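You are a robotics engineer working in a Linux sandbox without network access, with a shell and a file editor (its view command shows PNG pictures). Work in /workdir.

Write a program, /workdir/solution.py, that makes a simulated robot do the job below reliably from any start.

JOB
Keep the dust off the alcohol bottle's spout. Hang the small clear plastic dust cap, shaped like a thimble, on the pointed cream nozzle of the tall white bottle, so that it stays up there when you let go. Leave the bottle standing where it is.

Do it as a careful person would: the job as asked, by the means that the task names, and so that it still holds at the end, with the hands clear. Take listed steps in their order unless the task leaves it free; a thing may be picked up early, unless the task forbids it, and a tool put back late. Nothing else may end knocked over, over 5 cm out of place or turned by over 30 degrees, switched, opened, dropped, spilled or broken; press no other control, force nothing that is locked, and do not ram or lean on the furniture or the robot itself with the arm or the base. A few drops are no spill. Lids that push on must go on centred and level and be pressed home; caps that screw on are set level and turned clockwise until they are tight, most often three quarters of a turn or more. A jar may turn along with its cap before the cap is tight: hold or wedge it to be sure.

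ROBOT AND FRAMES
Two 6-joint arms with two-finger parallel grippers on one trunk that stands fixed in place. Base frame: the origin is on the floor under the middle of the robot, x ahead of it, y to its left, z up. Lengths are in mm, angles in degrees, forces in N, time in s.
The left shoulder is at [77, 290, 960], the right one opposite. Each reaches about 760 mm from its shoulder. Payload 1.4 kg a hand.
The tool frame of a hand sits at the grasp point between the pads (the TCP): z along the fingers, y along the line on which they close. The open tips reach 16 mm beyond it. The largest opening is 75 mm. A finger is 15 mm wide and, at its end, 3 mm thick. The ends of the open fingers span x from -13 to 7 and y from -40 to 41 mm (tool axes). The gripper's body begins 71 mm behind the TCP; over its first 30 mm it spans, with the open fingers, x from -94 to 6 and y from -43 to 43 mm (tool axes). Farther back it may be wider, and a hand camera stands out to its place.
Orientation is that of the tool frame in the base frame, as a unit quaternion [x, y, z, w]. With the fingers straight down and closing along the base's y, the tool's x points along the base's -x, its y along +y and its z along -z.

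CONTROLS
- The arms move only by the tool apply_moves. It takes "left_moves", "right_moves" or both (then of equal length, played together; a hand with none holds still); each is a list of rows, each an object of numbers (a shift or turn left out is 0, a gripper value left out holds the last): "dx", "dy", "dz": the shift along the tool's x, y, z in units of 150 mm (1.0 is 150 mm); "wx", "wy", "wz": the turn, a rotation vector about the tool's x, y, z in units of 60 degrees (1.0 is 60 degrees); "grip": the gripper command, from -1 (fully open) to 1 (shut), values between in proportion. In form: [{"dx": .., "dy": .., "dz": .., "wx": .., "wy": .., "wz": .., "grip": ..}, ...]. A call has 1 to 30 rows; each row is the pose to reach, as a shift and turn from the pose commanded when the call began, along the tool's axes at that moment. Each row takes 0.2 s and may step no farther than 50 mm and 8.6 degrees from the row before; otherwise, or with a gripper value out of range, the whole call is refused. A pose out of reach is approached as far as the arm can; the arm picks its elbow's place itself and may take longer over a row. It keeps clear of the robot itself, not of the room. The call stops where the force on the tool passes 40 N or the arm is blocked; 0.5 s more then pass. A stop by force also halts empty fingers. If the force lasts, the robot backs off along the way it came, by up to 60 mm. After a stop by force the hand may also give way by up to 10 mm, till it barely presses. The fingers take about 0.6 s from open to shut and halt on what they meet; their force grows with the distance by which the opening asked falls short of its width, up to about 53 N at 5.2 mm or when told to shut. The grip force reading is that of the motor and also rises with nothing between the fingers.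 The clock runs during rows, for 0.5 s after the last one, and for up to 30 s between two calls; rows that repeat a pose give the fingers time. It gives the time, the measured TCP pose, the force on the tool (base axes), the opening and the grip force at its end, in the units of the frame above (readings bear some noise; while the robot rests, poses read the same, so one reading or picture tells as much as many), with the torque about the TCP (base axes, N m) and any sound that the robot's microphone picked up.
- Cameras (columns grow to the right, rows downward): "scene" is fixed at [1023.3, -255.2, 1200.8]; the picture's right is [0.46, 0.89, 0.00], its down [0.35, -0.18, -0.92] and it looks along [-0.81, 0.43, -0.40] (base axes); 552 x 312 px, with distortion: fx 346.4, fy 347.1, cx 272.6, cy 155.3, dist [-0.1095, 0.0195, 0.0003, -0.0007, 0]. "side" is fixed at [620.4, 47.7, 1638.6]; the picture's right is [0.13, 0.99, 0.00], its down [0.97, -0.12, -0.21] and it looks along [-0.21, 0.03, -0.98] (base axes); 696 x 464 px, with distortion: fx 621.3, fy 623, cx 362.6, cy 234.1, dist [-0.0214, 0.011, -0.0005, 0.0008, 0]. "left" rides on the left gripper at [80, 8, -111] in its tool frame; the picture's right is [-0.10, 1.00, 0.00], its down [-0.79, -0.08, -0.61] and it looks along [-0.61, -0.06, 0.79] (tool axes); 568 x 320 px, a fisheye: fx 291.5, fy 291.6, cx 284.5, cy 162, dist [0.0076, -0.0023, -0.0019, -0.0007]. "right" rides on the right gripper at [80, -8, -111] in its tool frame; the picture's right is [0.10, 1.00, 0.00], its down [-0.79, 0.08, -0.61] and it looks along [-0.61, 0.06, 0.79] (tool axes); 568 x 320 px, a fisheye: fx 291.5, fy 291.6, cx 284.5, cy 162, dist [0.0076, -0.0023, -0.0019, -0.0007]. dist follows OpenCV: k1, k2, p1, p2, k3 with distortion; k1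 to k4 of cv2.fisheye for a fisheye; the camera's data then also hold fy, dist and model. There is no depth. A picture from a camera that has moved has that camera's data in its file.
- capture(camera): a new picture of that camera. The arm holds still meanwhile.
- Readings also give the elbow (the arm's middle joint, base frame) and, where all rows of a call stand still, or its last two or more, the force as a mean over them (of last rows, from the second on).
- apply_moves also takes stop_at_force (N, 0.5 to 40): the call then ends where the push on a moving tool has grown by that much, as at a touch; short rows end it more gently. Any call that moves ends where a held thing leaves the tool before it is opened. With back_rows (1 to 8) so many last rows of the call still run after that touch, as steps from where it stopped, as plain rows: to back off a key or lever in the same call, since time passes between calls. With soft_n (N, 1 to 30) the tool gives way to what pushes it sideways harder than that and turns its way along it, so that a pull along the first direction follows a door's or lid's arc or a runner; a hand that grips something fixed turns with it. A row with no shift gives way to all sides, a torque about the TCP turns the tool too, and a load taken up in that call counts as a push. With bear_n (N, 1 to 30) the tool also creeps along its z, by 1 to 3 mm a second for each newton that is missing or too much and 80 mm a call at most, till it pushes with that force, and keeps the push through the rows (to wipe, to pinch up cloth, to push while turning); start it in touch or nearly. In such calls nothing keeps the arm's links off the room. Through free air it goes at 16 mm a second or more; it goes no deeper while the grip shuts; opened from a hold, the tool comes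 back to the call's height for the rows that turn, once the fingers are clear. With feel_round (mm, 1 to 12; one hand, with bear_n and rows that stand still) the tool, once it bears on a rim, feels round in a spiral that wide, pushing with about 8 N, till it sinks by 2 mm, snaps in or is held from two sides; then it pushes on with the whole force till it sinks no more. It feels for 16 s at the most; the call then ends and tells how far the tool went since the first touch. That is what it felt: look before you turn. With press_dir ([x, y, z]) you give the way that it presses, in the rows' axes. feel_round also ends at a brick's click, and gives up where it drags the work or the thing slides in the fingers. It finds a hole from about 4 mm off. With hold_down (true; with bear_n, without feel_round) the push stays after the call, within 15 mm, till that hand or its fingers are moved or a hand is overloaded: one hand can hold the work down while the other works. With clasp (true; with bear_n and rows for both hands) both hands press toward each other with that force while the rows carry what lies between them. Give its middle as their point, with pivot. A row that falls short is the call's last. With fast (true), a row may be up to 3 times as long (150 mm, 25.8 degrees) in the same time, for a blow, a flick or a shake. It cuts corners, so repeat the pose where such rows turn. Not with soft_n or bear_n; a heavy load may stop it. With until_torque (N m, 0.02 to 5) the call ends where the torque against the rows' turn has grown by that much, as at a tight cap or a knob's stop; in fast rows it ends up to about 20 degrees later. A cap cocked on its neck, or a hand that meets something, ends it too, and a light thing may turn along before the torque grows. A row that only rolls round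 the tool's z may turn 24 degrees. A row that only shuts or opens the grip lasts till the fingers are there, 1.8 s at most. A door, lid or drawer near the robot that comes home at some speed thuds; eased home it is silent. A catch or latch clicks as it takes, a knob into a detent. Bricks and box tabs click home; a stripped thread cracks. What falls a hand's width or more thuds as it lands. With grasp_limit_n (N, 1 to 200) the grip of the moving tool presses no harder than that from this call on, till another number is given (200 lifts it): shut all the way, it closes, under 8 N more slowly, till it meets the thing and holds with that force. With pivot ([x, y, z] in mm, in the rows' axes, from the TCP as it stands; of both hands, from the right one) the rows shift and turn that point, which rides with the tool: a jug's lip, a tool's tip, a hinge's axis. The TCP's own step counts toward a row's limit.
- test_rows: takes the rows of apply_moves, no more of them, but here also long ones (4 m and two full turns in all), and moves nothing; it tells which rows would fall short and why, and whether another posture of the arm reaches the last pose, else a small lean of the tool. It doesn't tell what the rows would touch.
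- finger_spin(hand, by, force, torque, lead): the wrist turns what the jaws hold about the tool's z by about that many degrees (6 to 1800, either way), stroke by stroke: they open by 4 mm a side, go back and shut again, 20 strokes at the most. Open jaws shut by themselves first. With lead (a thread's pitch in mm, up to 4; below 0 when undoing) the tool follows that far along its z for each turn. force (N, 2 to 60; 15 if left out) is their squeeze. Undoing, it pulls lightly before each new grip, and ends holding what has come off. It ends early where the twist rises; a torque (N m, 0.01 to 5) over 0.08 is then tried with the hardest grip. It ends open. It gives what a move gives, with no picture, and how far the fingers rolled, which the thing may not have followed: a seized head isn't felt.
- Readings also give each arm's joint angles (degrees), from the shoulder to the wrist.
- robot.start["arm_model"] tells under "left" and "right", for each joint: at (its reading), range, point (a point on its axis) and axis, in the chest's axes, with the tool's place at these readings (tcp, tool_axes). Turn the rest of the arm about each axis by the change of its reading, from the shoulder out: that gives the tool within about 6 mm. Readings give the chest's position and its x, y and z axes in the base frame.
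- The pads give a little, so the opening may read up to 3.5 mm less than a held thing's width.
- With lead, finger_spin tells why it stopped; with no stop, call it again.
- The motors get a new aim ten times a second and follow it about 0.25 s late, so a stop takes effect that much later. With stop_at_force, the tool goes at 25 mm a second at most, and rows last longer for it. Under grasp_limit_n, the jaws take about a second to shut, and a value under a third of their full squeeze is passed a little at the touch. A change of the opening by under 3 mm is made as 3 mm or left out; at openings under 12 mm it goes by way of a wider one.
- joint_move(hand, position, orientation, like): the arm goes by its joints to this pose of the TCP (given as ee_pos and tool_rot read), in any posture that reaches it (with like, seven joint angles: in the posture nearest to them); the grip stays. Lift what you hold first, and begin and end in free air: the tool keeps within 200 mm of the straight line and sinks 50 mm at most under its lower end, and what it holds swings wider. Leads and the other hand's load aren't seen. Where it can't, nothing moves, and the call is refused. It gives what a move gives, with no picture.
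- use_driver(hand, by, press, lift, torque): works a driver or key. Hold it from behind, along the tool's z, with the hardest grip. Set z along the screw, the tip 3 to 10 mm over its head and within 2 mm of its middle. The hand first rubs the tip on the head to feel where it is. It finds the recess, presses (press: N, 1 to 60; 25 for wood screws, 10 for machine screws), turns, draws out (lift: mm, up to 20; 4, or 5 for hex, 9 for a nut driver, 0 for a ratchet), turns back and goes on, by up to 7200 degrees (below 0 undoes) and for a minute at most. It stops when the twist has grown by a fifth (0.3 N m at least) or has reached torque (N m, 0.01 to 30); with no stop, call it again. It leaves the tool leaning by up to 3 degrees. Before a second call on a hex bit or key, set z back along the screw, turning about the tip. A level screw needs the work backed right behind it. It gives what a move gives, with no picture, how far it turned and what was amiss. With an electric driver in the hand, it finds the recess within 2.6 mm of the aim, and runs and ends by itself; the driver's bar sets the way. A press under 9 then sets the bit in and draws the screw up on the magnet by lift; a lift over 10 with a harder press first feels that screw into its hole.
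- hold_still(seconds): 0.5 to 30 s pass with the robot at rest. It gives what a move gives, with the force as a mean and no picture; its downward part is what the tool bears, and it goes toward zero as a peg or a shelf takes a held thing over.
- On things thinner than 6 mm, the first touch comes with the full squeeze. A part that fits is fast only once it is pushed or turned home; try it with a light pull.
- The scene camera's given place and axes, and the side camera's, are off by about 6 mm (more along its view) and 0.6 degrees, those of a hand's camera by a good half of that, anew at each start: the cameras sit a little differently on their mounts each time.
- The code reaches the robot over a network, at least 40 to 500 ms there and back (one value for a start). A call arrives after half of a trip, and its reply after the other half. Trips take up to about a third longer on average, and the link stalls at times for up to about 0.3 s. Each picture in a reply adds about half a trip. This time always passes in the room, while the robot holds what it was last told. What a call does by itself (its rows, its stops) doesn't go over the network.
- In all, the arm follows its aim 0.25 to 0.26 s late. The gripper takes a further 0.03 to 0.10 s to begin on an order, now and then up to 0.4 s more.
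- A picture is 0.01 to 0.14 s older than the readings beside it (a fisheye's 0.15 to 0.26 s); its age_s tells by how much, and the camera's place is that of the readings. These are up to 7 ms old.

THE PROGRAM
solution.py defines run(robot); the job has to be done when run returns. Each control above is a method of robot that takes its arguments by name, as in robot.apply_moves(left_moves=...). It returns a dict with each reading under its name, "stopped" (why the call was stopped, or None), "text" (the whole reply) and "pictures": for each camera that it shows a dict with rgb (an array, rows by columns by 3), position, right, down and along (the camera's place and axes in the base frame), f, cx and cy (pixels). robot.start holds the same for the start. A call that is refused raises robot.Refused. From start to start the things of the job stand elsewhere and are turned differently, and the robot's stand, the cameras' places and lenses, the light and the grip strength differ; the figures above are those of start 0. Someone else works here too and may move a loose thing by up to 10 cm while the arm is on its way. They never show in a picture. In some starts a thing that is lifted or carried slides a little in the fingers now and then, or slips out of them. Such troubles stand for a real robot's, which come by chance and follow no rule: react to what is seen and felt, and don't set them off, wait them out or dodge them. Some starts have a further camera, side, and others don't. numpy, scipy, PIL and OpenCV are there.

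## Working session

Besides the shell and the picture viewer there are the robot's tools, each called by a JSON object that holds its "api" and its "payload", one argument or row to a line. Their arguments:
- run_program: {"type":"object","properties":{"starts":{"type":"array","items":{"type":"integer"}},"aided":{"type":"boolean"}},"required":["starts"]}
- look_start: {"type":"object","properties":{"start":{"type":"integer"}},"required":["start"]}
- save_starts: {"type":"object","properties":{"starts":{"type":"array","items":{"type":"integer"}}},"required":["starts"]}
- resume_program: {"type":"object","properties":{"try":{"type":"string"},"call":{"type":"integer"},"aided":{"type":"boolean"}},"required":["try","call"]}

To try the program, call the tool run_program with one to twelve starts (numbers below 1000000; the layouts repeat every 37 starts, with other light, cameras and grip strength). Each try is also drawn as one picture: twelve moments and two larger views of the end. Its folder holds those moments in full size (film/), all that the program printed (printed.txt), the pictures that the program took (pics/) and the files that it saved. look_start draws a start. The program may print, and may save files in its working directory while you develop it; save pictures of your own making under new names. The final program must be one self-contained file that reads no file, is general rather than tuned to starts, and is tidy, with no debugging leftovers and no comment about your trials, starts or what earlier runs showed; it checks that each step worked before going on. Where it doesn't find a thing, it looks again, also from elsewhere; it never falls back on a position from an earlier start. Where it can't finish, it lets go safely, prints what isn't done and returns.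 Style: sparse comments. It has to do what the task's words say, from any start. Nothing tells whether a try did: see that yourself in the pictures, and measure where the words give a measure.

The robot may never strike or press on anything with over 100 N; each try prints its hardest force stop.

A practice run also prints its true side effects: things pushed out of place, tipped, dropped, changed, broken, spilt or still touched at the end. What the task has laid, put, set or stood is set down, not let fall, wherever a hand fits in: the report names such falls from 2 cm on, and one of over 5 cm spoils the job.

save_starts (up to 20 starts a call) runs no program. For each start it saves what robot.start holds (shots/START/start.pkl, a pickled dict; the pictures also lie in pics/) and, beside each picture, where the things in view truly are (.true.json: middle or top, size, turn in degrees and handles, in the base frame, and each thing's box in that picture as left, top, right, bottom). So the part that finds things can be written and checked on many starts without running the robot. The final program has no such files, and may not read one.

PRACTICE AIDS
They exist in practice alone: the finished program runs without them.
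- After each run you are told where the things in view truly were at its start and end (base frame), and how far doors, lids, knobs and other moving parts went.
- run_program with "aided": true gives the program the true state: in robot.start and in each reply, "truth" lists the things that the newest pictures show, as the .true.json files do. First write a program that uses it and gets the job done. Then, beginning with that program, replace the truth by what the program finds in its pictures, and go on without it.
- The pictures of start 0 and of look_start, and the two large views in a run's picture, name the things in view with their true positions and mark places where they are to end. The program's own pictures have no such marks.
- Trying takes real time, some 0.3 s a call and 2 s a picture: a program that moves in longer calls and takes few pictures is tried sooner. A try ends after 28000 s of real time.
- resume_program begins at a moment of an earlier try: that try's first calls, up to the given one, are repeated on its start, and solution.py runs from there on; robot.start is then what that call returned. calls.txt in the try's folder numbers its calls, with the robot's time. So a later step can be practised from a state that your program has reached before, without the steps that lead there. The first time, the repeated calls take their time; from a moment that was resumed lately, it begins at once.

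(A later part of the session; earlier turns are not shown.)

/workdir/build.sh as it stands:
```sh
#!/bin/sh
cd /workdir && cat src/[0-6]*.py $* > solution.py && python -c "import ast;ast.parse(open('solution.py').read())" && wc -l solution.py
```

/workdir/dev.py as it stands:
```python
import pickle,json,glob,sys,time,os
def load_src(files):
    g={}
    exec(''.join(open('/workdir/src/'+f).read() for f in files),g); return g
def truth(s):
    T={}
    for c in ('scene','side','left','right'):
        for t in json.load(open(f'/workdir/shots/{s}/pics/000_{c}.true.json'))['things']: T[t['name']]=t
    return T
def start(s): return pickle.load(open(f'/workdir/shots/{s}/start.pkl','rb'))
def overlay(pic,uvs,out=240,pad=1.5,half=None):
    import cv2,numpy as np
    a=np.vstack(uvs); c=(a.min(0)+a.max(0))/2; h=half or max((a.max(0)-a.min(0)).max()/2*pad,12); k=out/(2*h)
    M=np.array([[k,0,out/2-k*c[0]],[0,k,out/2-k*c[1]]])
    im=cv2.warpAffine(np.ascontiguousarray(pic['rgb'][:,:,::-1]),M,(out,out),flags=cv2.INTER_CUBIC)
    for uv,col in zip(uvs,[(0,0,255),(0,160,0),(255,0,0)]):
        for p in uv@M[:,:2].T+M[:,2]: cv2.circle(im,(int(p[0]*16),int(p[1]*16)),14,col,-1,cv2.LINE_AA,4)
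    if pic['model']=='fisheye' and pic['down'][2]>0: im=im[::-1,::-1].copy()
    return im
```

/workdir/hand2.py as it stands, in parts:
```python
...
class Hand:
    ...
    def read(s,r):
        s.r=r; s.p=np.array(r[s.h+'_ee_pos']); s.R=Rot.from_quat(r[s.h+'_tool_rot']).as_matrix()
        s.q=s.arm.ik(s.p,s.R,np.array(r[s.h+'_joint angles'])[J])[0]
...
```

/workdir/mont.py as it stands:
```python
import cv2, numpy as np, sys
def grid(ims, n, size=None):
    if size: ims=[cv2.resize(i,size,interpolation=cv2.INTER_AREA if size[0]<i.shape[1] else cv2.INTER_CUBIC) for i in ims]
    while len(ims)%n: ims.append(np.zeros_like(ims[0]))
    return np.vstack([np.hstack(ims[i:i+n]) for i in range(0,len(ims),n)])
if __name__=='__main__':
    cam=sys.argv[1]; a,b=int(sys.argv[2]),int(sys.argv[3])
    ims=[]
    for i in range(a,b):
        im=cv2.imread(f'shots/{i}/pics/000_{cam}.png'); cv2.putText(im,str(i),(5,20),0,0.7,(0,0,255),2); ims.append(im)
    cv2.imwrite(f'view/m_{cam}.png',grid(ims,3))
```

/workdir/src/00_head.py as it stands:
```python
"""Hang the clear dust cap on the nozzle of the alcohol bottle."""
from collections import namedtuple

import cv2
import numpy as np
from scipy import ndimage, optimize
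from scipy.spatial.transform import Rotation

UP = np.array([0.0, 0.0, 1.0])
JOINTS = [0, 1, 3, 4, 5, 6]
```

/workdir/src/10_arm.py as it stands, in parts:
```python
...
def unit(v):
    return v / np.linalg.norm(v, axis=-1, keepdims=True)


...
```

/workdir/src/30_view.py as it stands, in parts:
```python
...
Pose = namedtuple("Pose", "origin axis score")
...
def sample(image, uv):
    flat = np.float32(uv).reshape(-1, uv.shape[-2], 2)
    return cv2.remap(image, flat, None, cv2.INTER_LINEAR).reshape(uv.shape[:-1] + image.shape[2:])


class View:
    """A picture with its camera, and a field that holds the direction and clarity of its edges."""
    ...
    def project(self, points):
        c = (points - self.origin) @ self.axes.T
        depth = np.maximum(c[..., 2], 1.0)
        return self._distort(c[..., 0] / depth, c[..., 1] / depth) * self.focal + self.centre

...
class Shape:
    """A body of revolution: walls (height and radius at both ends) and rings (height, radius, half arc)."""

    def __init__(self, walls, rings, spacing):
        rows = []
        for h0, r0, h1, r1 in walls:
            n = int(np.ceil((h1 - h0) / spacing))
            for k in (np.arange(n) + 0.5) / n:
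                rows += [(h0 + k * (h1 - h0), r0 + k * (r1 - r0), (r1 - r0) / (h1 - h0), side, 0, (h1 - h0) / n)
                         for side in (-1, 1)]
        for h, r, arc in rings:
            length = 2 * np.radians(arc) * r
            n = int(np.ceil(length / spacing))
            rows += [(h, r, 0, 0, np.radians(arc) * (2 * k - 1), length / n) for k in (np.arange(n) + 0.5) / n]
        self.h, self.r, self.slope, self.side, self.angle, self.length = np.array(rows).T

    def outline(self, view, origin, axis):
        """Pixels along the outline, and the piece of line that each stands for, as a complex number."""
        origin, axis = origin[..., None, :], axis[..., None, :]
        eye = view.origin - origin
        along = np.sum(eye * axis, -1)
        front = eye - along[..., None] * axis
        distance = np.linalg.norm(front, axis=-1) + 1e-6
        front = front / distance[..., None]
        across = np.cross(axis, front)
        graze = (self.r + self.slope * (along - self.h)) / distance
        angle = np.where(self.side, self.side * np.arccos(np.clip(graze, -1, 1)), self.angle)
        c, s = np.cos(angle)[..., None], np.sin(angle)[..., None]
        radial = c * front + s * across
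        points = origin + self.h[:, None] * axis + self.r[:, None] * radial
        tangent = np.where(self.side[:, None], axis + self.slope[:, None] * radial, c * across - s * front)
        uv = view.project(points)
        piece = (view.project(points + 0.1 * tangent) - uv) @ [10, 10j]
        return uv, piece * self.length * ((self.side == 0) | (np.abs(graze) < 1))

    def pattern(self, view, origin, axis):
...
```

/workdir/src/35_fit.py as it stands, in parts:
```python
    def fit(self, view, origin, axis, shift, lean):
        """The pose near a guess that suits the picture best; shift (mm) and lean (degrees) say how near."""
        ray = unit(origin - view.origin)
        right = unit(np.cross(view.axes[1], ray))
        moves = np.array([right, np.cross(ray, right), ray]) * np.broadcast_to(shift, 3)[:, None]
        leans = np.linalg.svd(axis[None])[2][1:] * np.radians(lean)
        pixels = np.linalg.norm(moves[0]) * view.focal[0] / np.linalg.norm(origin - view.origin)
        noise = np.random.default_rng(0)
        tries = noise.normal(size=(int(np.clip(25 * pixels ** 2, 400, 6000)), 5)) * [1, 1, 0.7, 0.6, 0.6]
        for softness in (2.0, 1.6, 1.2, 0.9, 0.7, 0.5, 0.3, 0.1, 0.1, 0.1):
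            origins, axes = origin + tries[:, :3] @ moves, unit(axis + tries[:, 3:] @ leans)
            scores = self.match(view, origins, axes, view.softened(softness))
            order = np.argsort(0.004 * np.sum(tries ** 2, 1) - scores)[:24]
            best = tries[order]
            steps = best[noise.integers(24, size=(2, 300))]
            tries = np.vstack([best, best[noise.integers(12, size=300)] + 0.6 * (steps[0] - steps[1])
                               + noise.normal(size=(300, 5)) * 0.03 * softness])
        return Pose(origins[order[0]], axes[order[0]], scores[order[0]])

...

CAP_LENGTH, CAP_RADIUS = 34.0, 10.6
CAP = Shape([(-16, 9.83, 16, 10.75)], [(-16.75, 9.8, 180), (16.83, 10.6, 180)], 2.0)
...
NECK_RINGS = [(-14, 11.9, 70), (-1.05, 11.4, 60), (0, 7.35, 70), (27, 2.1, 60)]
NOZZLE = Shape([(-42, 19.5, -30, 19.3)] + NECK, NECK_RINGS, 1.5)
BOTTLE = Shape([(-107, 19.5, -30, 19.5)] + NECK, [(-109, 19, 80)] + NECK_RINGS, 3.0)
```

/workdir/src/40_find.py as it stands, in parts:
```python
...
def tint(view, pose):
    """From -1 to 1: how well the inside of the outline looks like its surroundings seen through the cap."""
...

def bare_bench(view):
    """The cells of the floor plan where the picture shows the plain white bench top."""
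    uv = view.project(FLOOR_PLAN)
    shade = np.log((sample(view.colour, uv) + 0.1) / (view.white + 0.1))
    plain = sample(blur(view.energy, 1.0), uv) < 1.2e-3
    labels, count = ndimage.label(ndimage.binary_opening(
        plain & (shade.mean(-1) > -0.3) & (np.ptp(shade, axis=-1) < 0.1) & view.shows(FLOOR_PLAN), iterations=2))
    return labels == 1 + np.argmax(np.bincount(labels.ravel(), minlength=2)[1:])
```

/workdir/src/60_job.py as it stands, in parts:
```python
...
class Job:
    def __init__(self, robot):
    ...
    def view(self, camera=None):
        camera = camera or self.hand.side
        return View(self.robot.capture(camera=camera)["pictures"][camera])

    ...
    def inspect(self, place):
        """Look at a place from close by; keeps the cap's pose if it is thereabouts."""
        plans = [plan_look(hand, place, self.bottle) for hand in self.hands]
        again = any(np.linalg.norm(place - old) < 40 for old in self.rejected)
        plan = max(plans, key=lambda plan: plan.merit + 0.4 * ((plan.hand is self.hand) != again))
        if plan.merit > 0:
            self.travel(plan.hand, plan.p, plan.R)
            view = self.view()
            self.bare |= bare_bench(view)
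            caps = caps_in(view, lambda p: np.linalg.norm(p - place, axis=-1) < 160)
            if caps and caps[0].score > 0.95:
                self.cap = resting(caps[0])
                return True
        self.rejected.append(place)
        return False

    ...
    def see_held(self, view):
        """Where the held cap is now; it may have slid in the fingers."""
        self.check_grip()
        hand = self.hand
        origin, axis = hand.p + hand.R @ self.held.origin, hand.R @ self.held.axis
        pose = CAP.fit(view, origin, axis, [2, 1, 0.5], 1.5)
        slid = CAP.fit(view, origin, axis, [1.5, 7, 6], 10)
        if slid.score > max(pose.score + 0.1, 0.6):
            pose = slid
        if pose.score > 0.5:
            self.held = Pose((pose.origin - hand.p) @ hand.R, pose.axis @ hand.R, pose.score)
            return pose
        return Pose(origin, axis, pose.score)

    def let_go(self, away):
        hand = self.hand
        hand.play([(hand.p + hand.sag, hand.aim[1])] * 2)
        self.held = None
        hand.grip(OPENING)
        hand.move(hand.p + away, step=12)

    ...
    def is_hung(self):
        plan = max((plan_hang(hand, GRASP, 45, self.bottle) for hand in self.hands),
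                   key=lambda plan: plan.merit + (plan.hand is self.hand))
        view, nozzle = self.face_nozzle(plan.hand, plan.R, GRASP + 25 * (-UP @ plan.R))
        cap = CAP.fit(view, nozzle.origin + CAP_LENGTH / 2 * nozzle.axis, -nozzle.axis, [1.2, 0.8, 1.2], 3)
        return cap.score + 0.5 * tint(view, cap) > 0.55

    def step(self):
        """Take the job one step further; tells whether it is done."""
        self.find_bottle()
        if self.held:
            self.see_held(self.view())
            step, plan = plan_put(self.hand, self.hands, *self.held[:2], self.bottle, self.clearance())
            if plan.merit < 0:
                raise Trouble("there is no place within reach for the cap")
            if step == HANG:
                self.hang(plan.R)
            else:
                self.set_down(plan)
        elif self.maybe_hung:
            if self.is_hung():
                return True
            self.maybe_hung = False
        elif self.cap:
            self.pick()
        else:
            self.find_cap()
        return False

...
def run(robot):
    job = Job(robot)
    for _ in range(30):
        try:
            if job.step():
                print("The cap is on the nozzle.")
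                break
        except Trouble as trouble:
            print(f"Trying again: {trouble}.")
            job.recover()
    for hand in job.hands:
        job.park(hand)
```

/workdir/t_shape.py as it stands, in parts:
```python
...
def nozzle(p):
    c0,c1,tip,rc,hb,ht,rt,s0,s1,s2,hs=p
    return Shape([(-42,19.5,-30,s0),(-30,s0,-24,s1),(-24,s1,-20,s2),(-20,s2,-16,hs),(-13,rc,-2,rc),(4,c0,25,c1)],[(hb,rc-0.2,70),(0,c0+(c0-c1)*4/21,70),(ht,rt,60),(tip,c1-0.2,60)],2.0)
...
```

View /workdir/view/a.png

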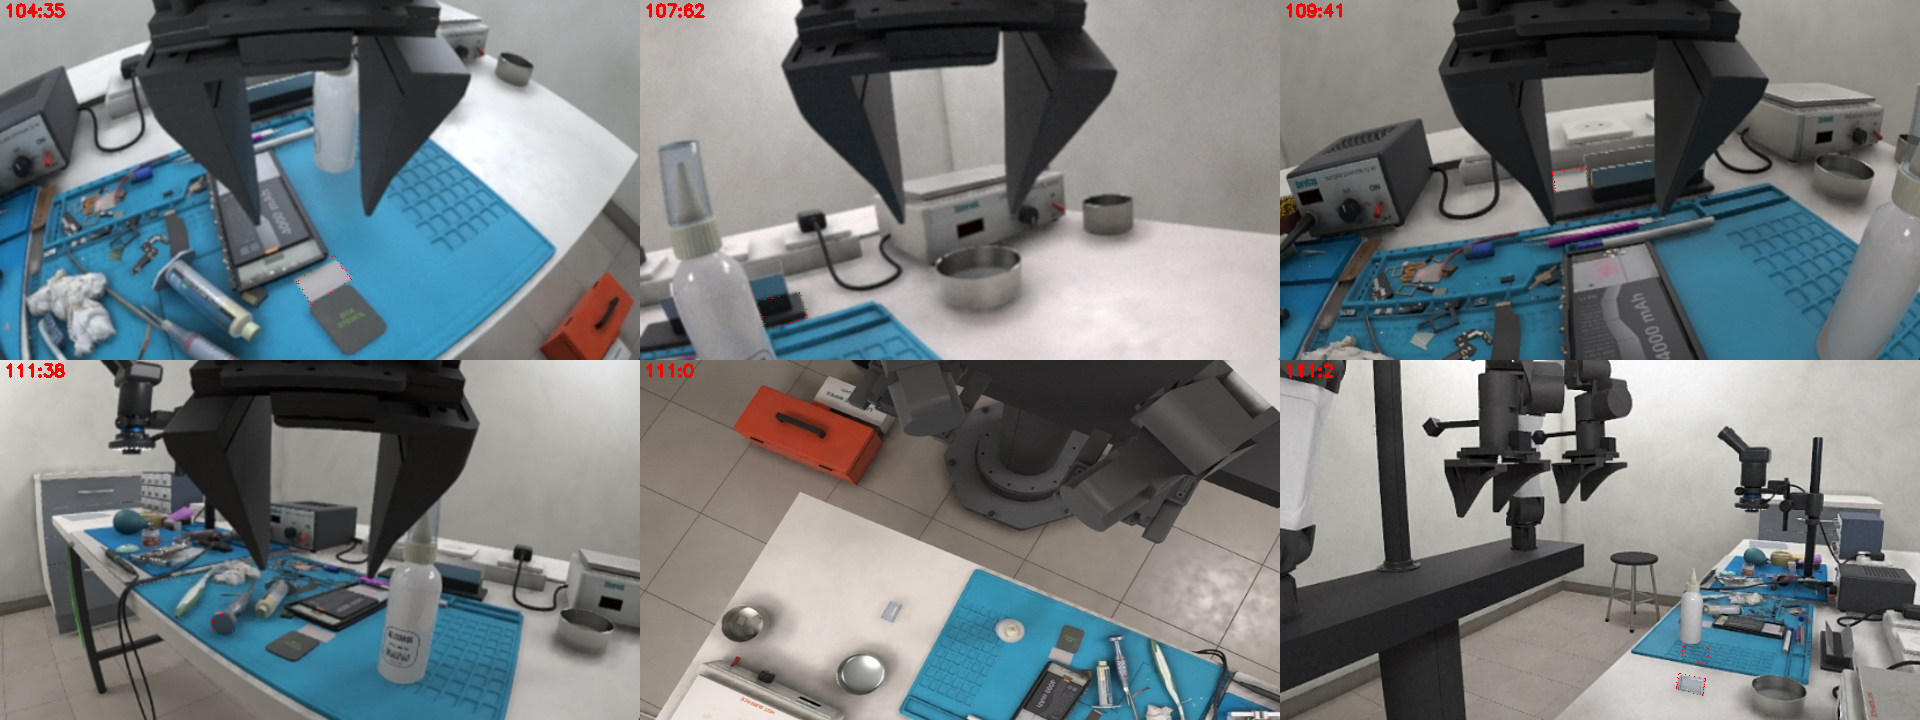

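```bash
cd /workdir; export OMP_NUM_THREADS=1; cat > t_h3.py <<'E'
from dev import *
globals().update(load_src(['00_head.py','10_arm.py','30_view.py','35_fit.py','40_find.py']))
from mont import grid
ims=[]
for r,i1 in (('108',17),('105',17),('101',17),('111',18)):
    L=pickle.load(open(f'runs/012_start{r}/log.pkl','rb'))
    i0=max(i for i in range(i1) if 'track' in dict(L[i]['fits']))
    for i in (i0,i1):
        e=L[i]; v=View(e['pic']); F=dict(e['fits']); c=(F.get('see_held') or F['track'])[0]
        if i==i0: d=np.linalg.norm(c[0]-v.origin)
        o=v.origin+unit(c[0]-v.origin)*d
        uv=CAP.outline(v,o,c[1])[0]
        ims.append(overlay(e['pic'],[uv[::3]],470,half=50))
cv2.imwrite('view/a.png',grid(ims[0::2]+ims[1::2],4))
E
python t_h3.py
```

```text
(no output)
```

View /workdir/view/a.png

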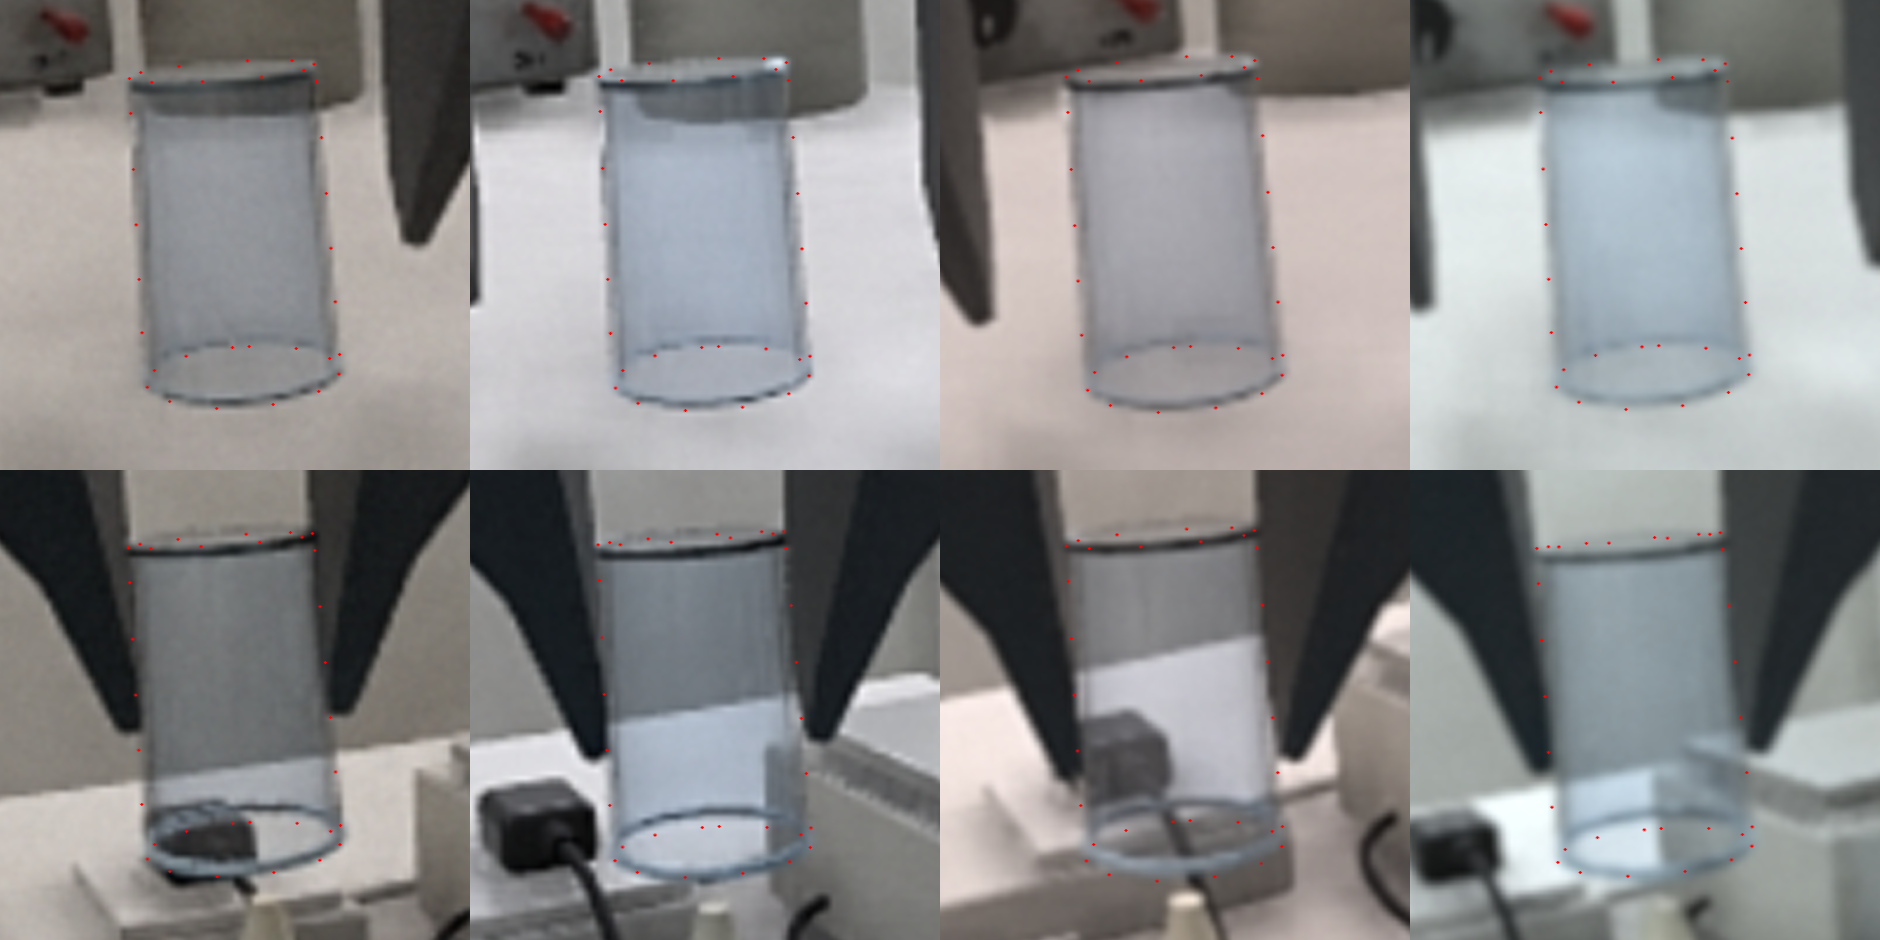

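```bash
cd /workdir; export OMP_NUM_THREADS=1; python - <<'E'
import re
s=open('src/30_view.py').read()
old="""        return uv, piece * self.length * ((self.side == 0) | (np.abs(graze) < 1))
"""
new="""        # The halves of a ring seen edge-on lie on one line, which must not count twice.
        gap = 2 * self.r * np.abs(along - self.h) * view.focal[0] / np.sum(eye ** 2, -1)
        share = np.where(self.whole, np.clip(gap / 6, 0.5, 1), (self.side == 0) | (np.abs(graze) < 1))
        return uv, piece * self.length * share
"""
assert old in s
s=s.replace(old,new)
s=s.replace("side, 0, (h1 - h0) / n)","side, 0, (h1 - h0) / n, 0)").replace("(2 * k - 1), length / n)","(2 * k - 1), length / n, arc == 180)")
s=s.replace("self.angle, self.length = ","self.angle, self.length, self.whole = ")
open('src/30_view.py','w').write(s)
s=open('src/35_fit.py').read()
s=s.replace("(2.0, 1.6, 1.2, 0.9, 0.7, 0.5, 0.3, 0.1, 0.1, 0.1)","SOFT").replace("* 0.03 * softness","* jitter").replace("for softness in SOFT:","for softness, jitter in zip(SOFT, np.geomspace(0.06, 0.004, 10)):")
s=s.replace("CAP_LENGTH, CAP_RADIUS =","SOFT = (2.0, 1.6, 1.2, 0.9, 0.7, 0.5, 0.3, 0.1, 0.1, 0.1)\nCAP_LENGTH, CAP_RADIUS =")
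open('src/35_fit.py','w').write(s)
E
cat > t_cal.py <<'E'
from dev import *
G=load_src(['00_head.py','10_arm.py','30_view.py','35_fit.py','40_find.py']); globals().update(G)
np.set_printoptions(precision=1,suppress=True,linewidth=200)
S=[]
for d in sorted(glob.glob('runs/011_*')+glob.glob('runs/012_*')):
    L=pickle.load(open(d+'/log.pkl','rb'))
    H=[i for i,e in enumerate(L) if 'hang' in e['stack'] and 'see_held' in dict(e['fits'])][:5]
    i0=max(i for i in range(H[0]) if 'track' in dict(L[i]['fits']))
    def pose(e):
        s=e['cam']; return np.array(e['pose'][s+'_ee_pos']),Rotation.from_quat(e['pose'][s+'_tool_rot']).as_matrix()
    c=dict(L[i0]['fits'])['track'][0]; p,R=pose(L[i0]); h=((c[0]-p)@R*[1,0,1],unit(c[1]@R*[1,0,1]))
    seq=[(View(L[i0]['pic']),c[0],c[1],R)]
    for i in H:
        p,R=pose(L[i]); v=View(L[i]['pic']); f=CAP.fit(v,p+R@h[0],R@h[1],[2,1,.1],.1); seq.append((v,f.origin,f.axis,R))
    S.append((d[5:],seq))
def ev(CAP,soft,show=False):
    G['SOFT']=tuple(max(x,soft) for x in (2.0, 1.6, 1.2, 0.9, 0.7, 0.5, 0.3, 0.1, 0.1, 0.1))
    D=[];T=[];Q=[]
    for n,seq in S:
        F=[(CAP.fit(v,o,a,[1,1,8],10),v,R) for v,o,a,R in seq]
        d=np.array([np.linalg.norm(f.origin-v.origin) for f,v,R in F]); t=np.array([np.degrees(np.arctan2((f.axis@R)[0],(f.axis@R)[2])) for f,v,R in F])
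        if show: print(n,d,t)
        D.append(d);T.append(t);Q.append([f.score for f,v,R in F])
    def st(D): 
        D=np.array(D); return 'pre %.1f held-pre %.1f±%.1f within %.1f'%(D[:,0].mean(),(D[:,1:]-D[:,:1]).mean(),(D[:,1:]-D[:,:1]).std(),D[:,1:].std(1).mean())
    print('soft',soft,'depth',st(D),'| tilt',st(T),'| score %.3f %.3f'%(np.mean(Q,0)[0],np.mean(Q,0)[1:].mean()),flush=True)
if __name__=='__main__':
    for soft in (0.1,1.0,1.5): ev(CAP,soft,soft==1.0)
E
time python t_cal.py
```

```text
soft 0.1 depth pre 144.9 held-pre 5.8±3.3 within 2.5 | tilt pre 45.8 held-pre 3.0±4.4 within 3.6 | score 0.965 0.855
011_start10 [143.  144.3 145.7 145.  143.4 143.5] [46.2 50.1 51.7 51.3 48.8 47.4]
011_start21 [145.3 154.9 152.6 151.8 151.9 141.4] [44.5 44.5 44.  44.1 44.  55.8]
012_start100 [146.7 148.6 149.7 152.6 150.8 150.6] [44.1 57.4 50.5 45.6 45.9 60.1]
012_start101 [146.8 152.3 149.6 149.4 152.6 153.9] [43.9 44.9 49.2 49.7 44.8 46.2]
012_start102 [149.1 150.2 152.1 149.9 156.5 153. ] [46.1 45.7 46.4 41.5 45.1 51.2]
012_start103 [141.9 148.4 150.3 150.4 146.8 146. ] [42.7 45.1 45.8 46.  42.1 47.6]
012_start104 [146.5 154.9 154.1 154.2 154.7 148.9] [43.1 44.4 47.7 45.  45.2 58.7]
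012_start105 [146.9 153.7 153.7 153.1 152.1 144.3] [44.6 46.9 46.7 46.7 45.4 57.2]
012_start106 [146.7 153.2 159.1 157.4 153.7 153.5] [49.9 46.5 59.6 59.7 51.  54.6]
012_start107 [144.2 148.6 148.5 149.1 148.7 150.4] [52.1 49.5 55.2 55.8 55.4 58.2]
012_start108 [148.2 155.1 155.3 156.2 156.9 154.1] [45.  46.3 48.2 47.5 47.  47.7]
012_start109 [144.2 151.1 151.  150.5 145.4 151.5] [43.7 45.4 45.8 45.9 42.8 50.5]
012_start110 [143.8 150.  149.5 152.1 154.3 149.1] [49.9 50.7 52.7 49.3 57.3 49. ]
012_start111 [149.6 153.1 155.9 155.8 155.5 148.7] [45.2 45.6 47.  47.2 44.  59.4]
soft 1.0 depth pre 145.9 held-pre 5.3±3.0 within 2.1 | tilt pre 45.8 held-pre 3.2±4.2 within 3.5 | score 0.813 0.748
soft 1.5 depth pre 148.1 held-pre 3.6±2.9 within 1.9 | tilt pre 46.1 held-pre 2.6±4.0 within 3.1 | score 0.721 0.676
real	0m20.984s
user	0m19.416s
sys	0m1.520s
```

```bash
cd /workdir; export OMP_NUM_THREADS=1; cat > t_cal2.py <<'E'
from t_cal import *
from mont import grid
# mean picture of the held cap, warped by its pre-grasp pose
ims=[]
for n,seq in S:
    acc=[]
    for v,o,a,R in seq[1:4]:
        ray=unit(o-v.origin); x=unit(np.cross(a,ray)); y=np.cross(ray,x)
        gy,gx=np.mgrid[-24:24:.125,-15:15:.125]
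        acc.append(sample(v.colour,v.project(o+gx[...,None]*x+gy[...,None]*y))/v.white.mean())
    v,o,a,R=seq[0]; ray=unit(o-v.origin); x=unit(np.cross(a,ray)); y=np.cross(ray,x)
    pre=sample(v.colour,v.project(o+gx[...,None]*x+gy[...,None]*y))/v.white.mean()
    ims.append((pre,np.mean(acc,0)))
def u8(a):
    im=np.clip(a*230,0,255).astype(np.uint8)[:,:,::-1].copy()
    for k in (-17,0,17): im[int((k+24)*8),:12]=(0,0,255)
    return im
cv2.imwrite('view/a.png',grid([u8(p) for p,h in ims[:7]]+[u8(h) for p,h in ims[:7]]+[u8(h) for p,h in ims[7:]],7))
E
python t_cal2.py
```

```text
(no output)
```

View /workdir/view/a.png

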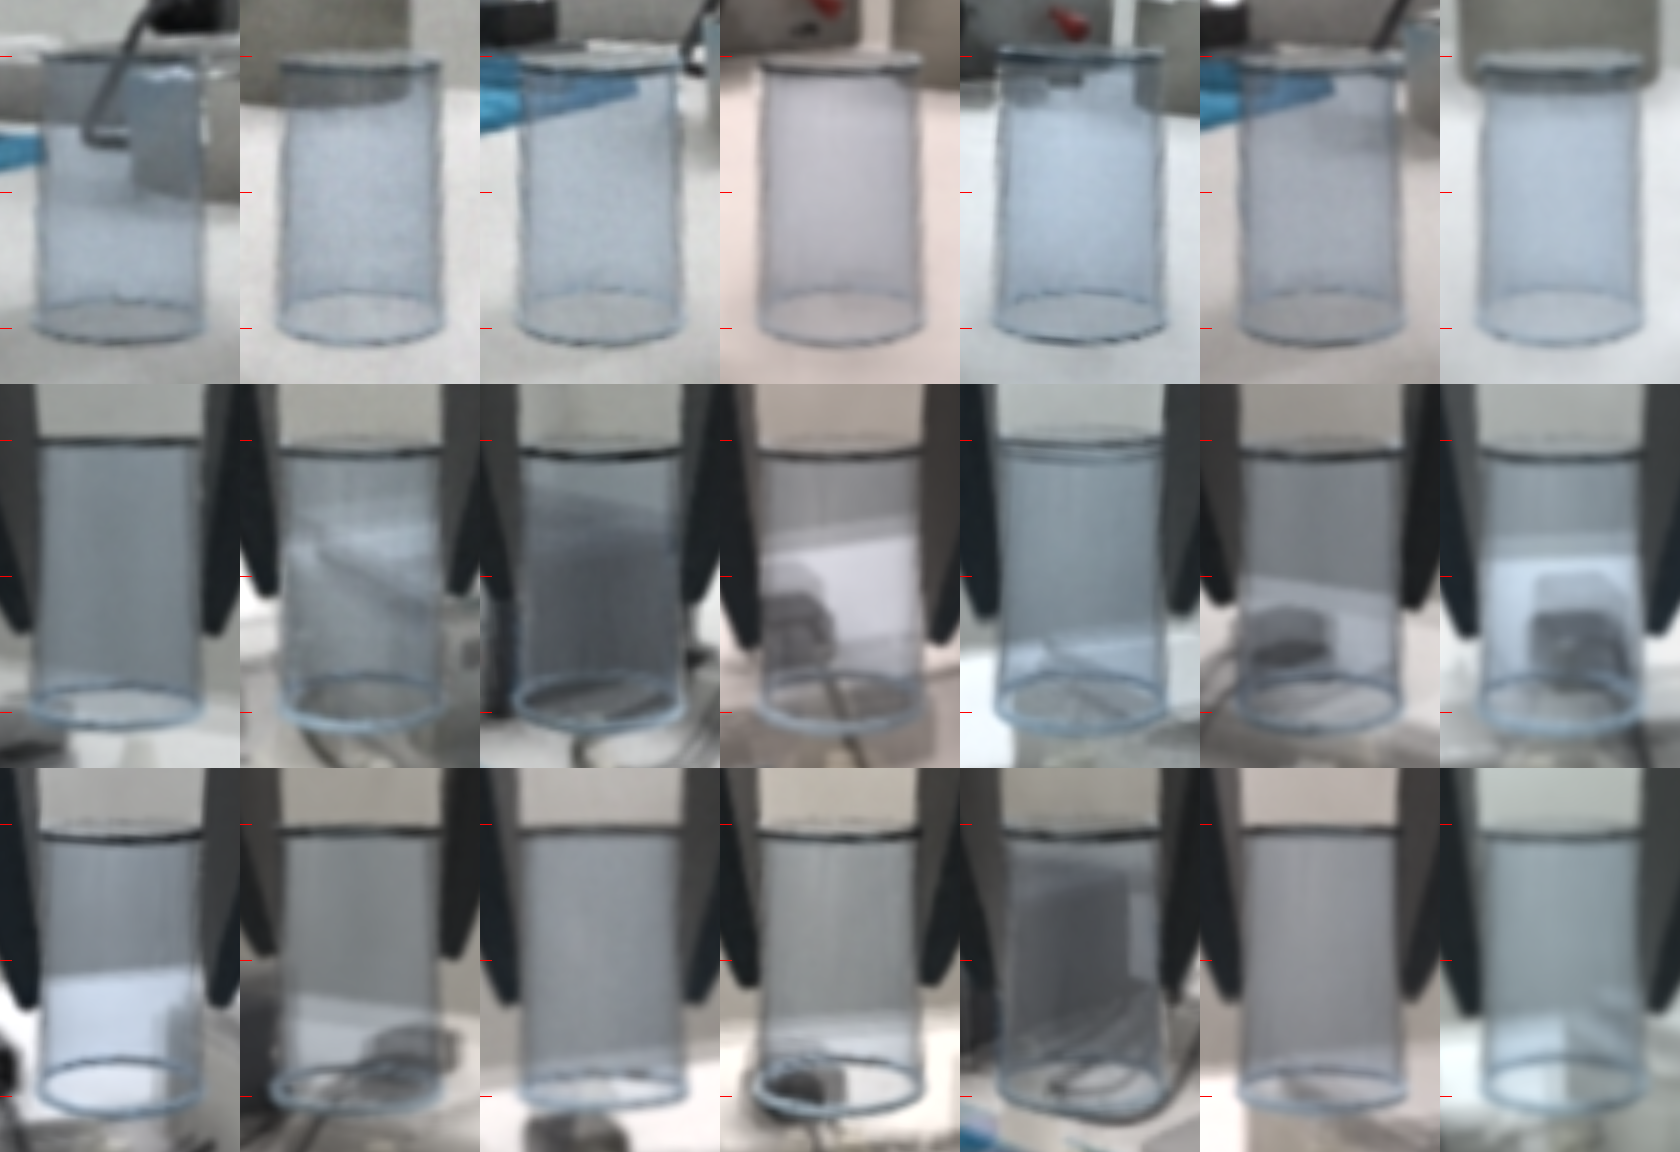

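```bash
cd /workdir; export OMP_NUM_THREADS=1; cat > t_cal3.py <<'E'
from t_cal import *
def mk(ht,hm,rt,rm,dw,arc=180): 
    return Shape([(-15, 9.86+dw, 15, 10.72+dw)], [(-ht, rt, arc), (hm, rm, 180)], 2.0)
for ht,hm,rt,rm,dw in ((16.5,16.3,9.8,10.5,0),(16.3,16.1,9.8,10.4,0),(16.3,16.1,9.8,10.4,-.3),(16.1,15.9,9.6,10.3,-.3)):
    print(ht,hm,rt,rm,dw)
    for arc in (180,85): ev(mk(ht,hm,rt,rm,dw,arc),1.0)
E
time python t_cal3.py
```

```text
16.5 16.3 9.8 10.5 0
soft 1.0 depth pre 144.8 held-pre 5.5±3.4 within 1.6 | tilt pre 46.7 held-pre 2.8±3.4 within 2.2 | score 0.821 0.756
soft 1.0 depth pre 144.6 held-pre 5.1±4.9 within 1.6 | tilt pre 46.2 held-pre 4.7±5.3 within 3.4 | score 0.837 0.777
16.3 16.1 9.8 10.4 0
soft 1.0 depth pre 144.7 held-pre 4.8±4.1 within 1.6 | tilt pre 46.6 held-pre 3.2±3.6 within 2.2 | score 0.817 0.755
soft 1.0 depth pre 144.2 held-pre 5.2±4.9 within 1.5 | tilt pre 46.8 held-pre 4.9±5.2 within 3.1 | score 0.830 0.774
16.3 16.1 9.8 10.4 -0.3
soft 1.0 depth pre 141.5 held-pre 5.7±3.8 within 2.2 | tilt pre 46.3 held-pre 3.5±3.9 within 3.1 | score 0.819 0.752
soft 1.0 depth pre 141.3 held-pre 4.8±4.3 within 1.6 | tilt pre 46.3 held-pre 3.8±5.1 within 3.0 | score 0.837 0.771
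16.1 15.9 9.6 10.3 -0.3
soft 1.0 depth pre 141.1 held-pre 5.5±4.0 within 2.1 | tilt pre 46.6 held-pre 3.0±3.4 within 2.3 | score 0.819 0.753
soft 1.0 depth pre 140.5 held-pre 5.5±4.3 within 1.5 | tilt pre 46.5 held-pre 4.4±5.4 within 3.4 | score 0.834 0.772
real	0m38.028s
user	0m36.955s
sys	0m1.048s
```

```bash
cd /workdir; export OMP_NUM_THREADS=1; cat > t_cal3.py <<'E'
from t_cal import *
pre=[(np.linalg.norm(CAP.fit(v,o,a,[1,1,8],10).origin-v.origin)) for v,o,a,R in [s[1][0] for s in S]]
def ev2(M,soft,show=False):
    G['SOFT']=tuple(max(x,soft) for x in (2.0, 1.6, 1.2, 0.9, 0.7, 0.5, 0.3, 0.1, 0.1, 0.1))
    D=[];T=[];Q=[];Mo=[]
    for (n,seq),d0 in zip(S,pre):
        F=[(M.fit(v,o,a,[1,1,8],10),v,R,o,a) for v,o,a,R in seq[1:]]
        d=np.array([np.linalg.norm(f.origin-v.origin)-d0 for f,v,R,o,a in F]); t=np.array([np.degrees(np.arctan2((f.axis@R)[0],(f.axis@R)[2])-np.arctan2((a@R)[0],(a@R)[2])) for f,v,R,o,a in F])
        m=np.array([np.linalg.norm(f.origin+17*f.axis-v.origin)-np.linalg.norm(o+17*a-v.origin) for f,v,R,o,a in F])
        if show: print(n,d,t,m)
        D.append(d);T.append(t);Q.append([f[0].score for f in F]);Mo.append(m)
    st=lambda D:'%.1f±%.1f (%.1f)'%(np.mean(D),np.std(D),np.std(D,1).mean())
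    print('  soft',soft,'depth',st(D),'tilt',st(T),'mouth',st(Mo),'score %.3f'%np.mean(Q),flush=True)
for ht,hm,rt,rm,w,arc in ((16.5,16.3,9.8,10.5,0,180),(16.5,16.3,9.8,10.5,0,70),(16.5,16.3,9.8,10.5,1,70),(16.2,16.2,9.8,10.3,0,70)):
    print(ht,hm,rt,rm,w,arc)
    for soft in (0.5,1.0,1.5): ev2(Shape([(8,10.5,15,10.7)][:w], [(-ht, rt, arc), (hm, rm, 180)], 1.5),soft)
E
time python t_cal3.py
```

```text
16.5 16.3 9.8 10.5 0 180
  soft 0.5 depth 3.5±5.8 (3.7) tilt 3.1±3.5 (2.6) mouth 2.8±5.9 (3.8) score 0.807
  soft 1.0 depth 3.5±5.3 (3.5) tilt 3.1±3.6 (2.7) mouth 2.8±5.4 (3.6) score 0.720
  soft 1.5 depth 3.4±4.4 (3.1) tilt 3.0±3.7 (2.8) mouth 2.8±4.7 (3.2) score 0.648
16.5 16.3 9.8 10.5 0 70
  soft 0.5 depth 1.2±6.1 (3.2) tilt 5.0±6.6 (4.1) mouth -0.0±5.4 (2.9) score 0.860
  soft 1.0 depth 1.8±6.1 (2.8) tilt 5.1±6.9 (4.3) mouth 0.6±5.5 (2.7) score 0.770
  soft 1.5 depth 2.8±6.1 (2.5) tilt 4.5±6.5 (3.8) mouth 1.8±5.7 (2.8) score 0.702
16.5 16.3 9.8 10.5 1 70
  soft 0.5 depth 0.6±4.3 (2.5) tilt 3.6±5.3 (3.1) mouth -0.2±4.2 (2.5) score 0.820
  soft 1.0 depth 0.9±4.2 (2.3) tilt 3.4±5.4 (3.2) mouth 0.2±4.0 (2.2) score 0.729
  soft 1.5 depth 2.4±4.9 (2.2) tilt 3.2±5.2 (2.9) mouth 1.7±4.5 (2.4) score 0.658
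16.2 16.2 9.8 10.3 0 70
  soft 0.5 depth -1.1±6.0 (3.4) tilt 4.5±6.3 (4.4) mouth -2.2±5.5 (3.2) score 0.861
  soft 1.0 depth -0.1±6.4 (3.2) tilt 4.5±6.5 (4.3) mouth -1.2±5.8 (3.1) score 0.770
  soft 1.5 depth 1.4±6.7 (2.4) tilt 4.7±6.6 (3.6) mouth 0.3±6.1 (2.8) score 0.704
real	0m40.788s
user	0m39.436s
sys	0m1.300s
```

```bash
cd /workdir; export OMP_NUM_THREADS=1; cat > t_scale.py <<'E'
from dev import *
G=load_src(['00_head.py','10_arm.py','30_view.py','35_fit.py','40_find.py']); globals().update(G)
np.set_printoptions(precision=3,suppress=True,linewidth=200)
def scale(rows):
    # cam + s*vec = X
    A=np.vstack([np.c_[v,-np.eye(3)] for c,v in rows]); b=-np.concatenate([c for c,v in rows])
    x=np.linalg.lstsq(A,b,rcond=None)[0]; return x[0]
C=[];N=[];Ly=[]
for d in sorted(glob.glob('runs/011_*')+glob.glob('runs/012_*')):
    L=pickle.load(open(d+'/log.pkl','rb')); cur=[];noz=[]
    for e in L[:45]:
        F=dict(e['fits']); 
        if 'pick' in e['stack'] and (F.get('track') or F.get('caps_in')):
            c=(F.get('track') or F['caps_in'])[0]; v=View(e['pic']); f=CAP.fit(v,c[0],c[1],[1,1,8],4)
            if 'caps_in' in F: cur=[]
            cur.append((v.origin,f.origin-v.origin)); st=abs(f.axis[2])>.7
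        elif len(cur)>2: (C if st else Ly).append(scale(cur)); cur=[]
        if 'hang' in e['stack'] and (F.get('see_nozzle') or F.get('face_nozzle')) and len(noz)<3:
            c=(F.get('see_nozzle') or F['face_nozzle'])[0]; v=View(e['pic']); f=NOZZLE.fit(v,c[0],c[1],[1,1,8],4); noz.append((v.origin,f.origin-v.origin))
    N.append(scale(noz))
for n,x in (('stand',C),('lying',Ly),('nozzle',N)): print(n,np.median(x),np.array(x))
E
time python t_scale.py
```

```text
stand 1.0412259543051945 [1.058 1.028 1.041 1.035 1.065 1.047 1.039 1.049 1.047 1.047 0.99  1.057 1.034 1.023 1.037]
lying 1.0846642735523377 [1.062 1.106 1.059 1.085 1.067 1.129 1.133 1.124 1.114 1.074 1.041 1.148 1.126 1.025 1.034]
nozzle 0.9643206410858576 [0.967 0.955 0.971 0.979 0.942 0.961 1.001 1.027 0.956 0.925 1.046 0.995 0.901 0.946]
real	0m13.018s
user	0m12.511s
sys	0m0.460s
```

```bash
cd /workdir; export OMP_NUM_THREADS=1; python - <<'E'
s=open('src/35_fit.py').read()
s=s.replace("SOFT = (2.0, 1.6, 1.2, 0.9, 0.7, 0.5, 0.3, 0.1, 0.1, 0.1)\n","").replace("zip(SOFT, np.geomspace(0.06, 0.004, 10))","zip(np.geomspace(2.0, 0.5, 10), np.geomspace(0.06, 0.004, 10))")
s=s.replace("NECK_RINGS, 1.5)","NECK_RINGS, 1.5, scale=0.957)")
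open('src/35_fit.py','w').write(s)
s=open('src/30_view.py').read()
s=s.replace("def __init__(self, walls, rings, spacing):","def __init__(self, walls, rings, spacing, scale=1.0):")
s=s.replace("self.whole = np.array(rows).T\n","self.whole = np.array(rows).T\n        self.h, self.r = scale * self.h, scale * self.r\n")
open('src/30_view.py','w').write(s)
s=open('src/40_find.py').read()
s=s.replace('''def bare_bench(view):''','''def capped(view, nozzle):
    """Whether the nozzle and what lies beside it are seen through the bluish wall of the cap."""
    across = unit(np.cross(nozzle.axis, nozzle.origin - view.origin))

    def blueness(heights, offsets):
        h, x = (grid.reshape(-1, 1) for grid in np.meshgrid(heights, offsets))
        colour = sample(view.colour, view.project(nozzle.origin + h * nozzle.axis + x * across)) + 0.05
        return np.log(colour[:, 2] / colour[:, 0])

    cone = np.median(blueness(range(4, 16), (-1.5, 0, 1.5))) - np.median(blueness(range(-13, -7), (-4, 0, 4)))
    flanks = np.median(blueness(range(18, 32), (-7, 7)) - blueness(range(18, 32), (-14, 14)))
    return cone + max(flanks, 0) > 0.045


def bare_bench(view):''')
open('src/40_find.py','w').write(s)
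s=open('src/60_job.py').read()
a=s.index("        pose = CAP.fit(view, origin, axis, [2, 1, 0.5], 1.5)"); b=s.index("    def let_go")
s=s[:a]+'''        pose = CAP.fit(view, origin, axis, [2, 1, 0.01], 0.01)
        slid = CAP.fit(view, origin, axis, [1.5, 7, 3], 10)
        if slid.score > max(pose.score + 0.25, 0.6):
            pose = slid
        if pose.score > 0.5:
            self.held = Pose((pose.origin - hand.p) @ hand.R, pose.axis @ hand.R, pose.score)
            return pose
        return Pose(origin, axis, pose.score)

'''+s[b:]
a=s.index("        cap = CAP.fit(view, nozzle.origin + CAP_LENGTH / 2"); b=s.index("    def step")
s=s[:a]+"        return capped(view, nozzle)\n\n"+s[b:]
s=s.replace("    for _ in range(30):\n        try:","    for _ in range(16):\n        try:")
s=s.replace("if caps and caps[0].score > 0.95:","if caps and caps[0].score > 0.95 and tint(view, caps[0]) > 0.2:")
open('src/60_job.py','w').write(s)
E
./build.sh src/90_dev.py; python -c "import solution"
```

```text
944 solution.py
```

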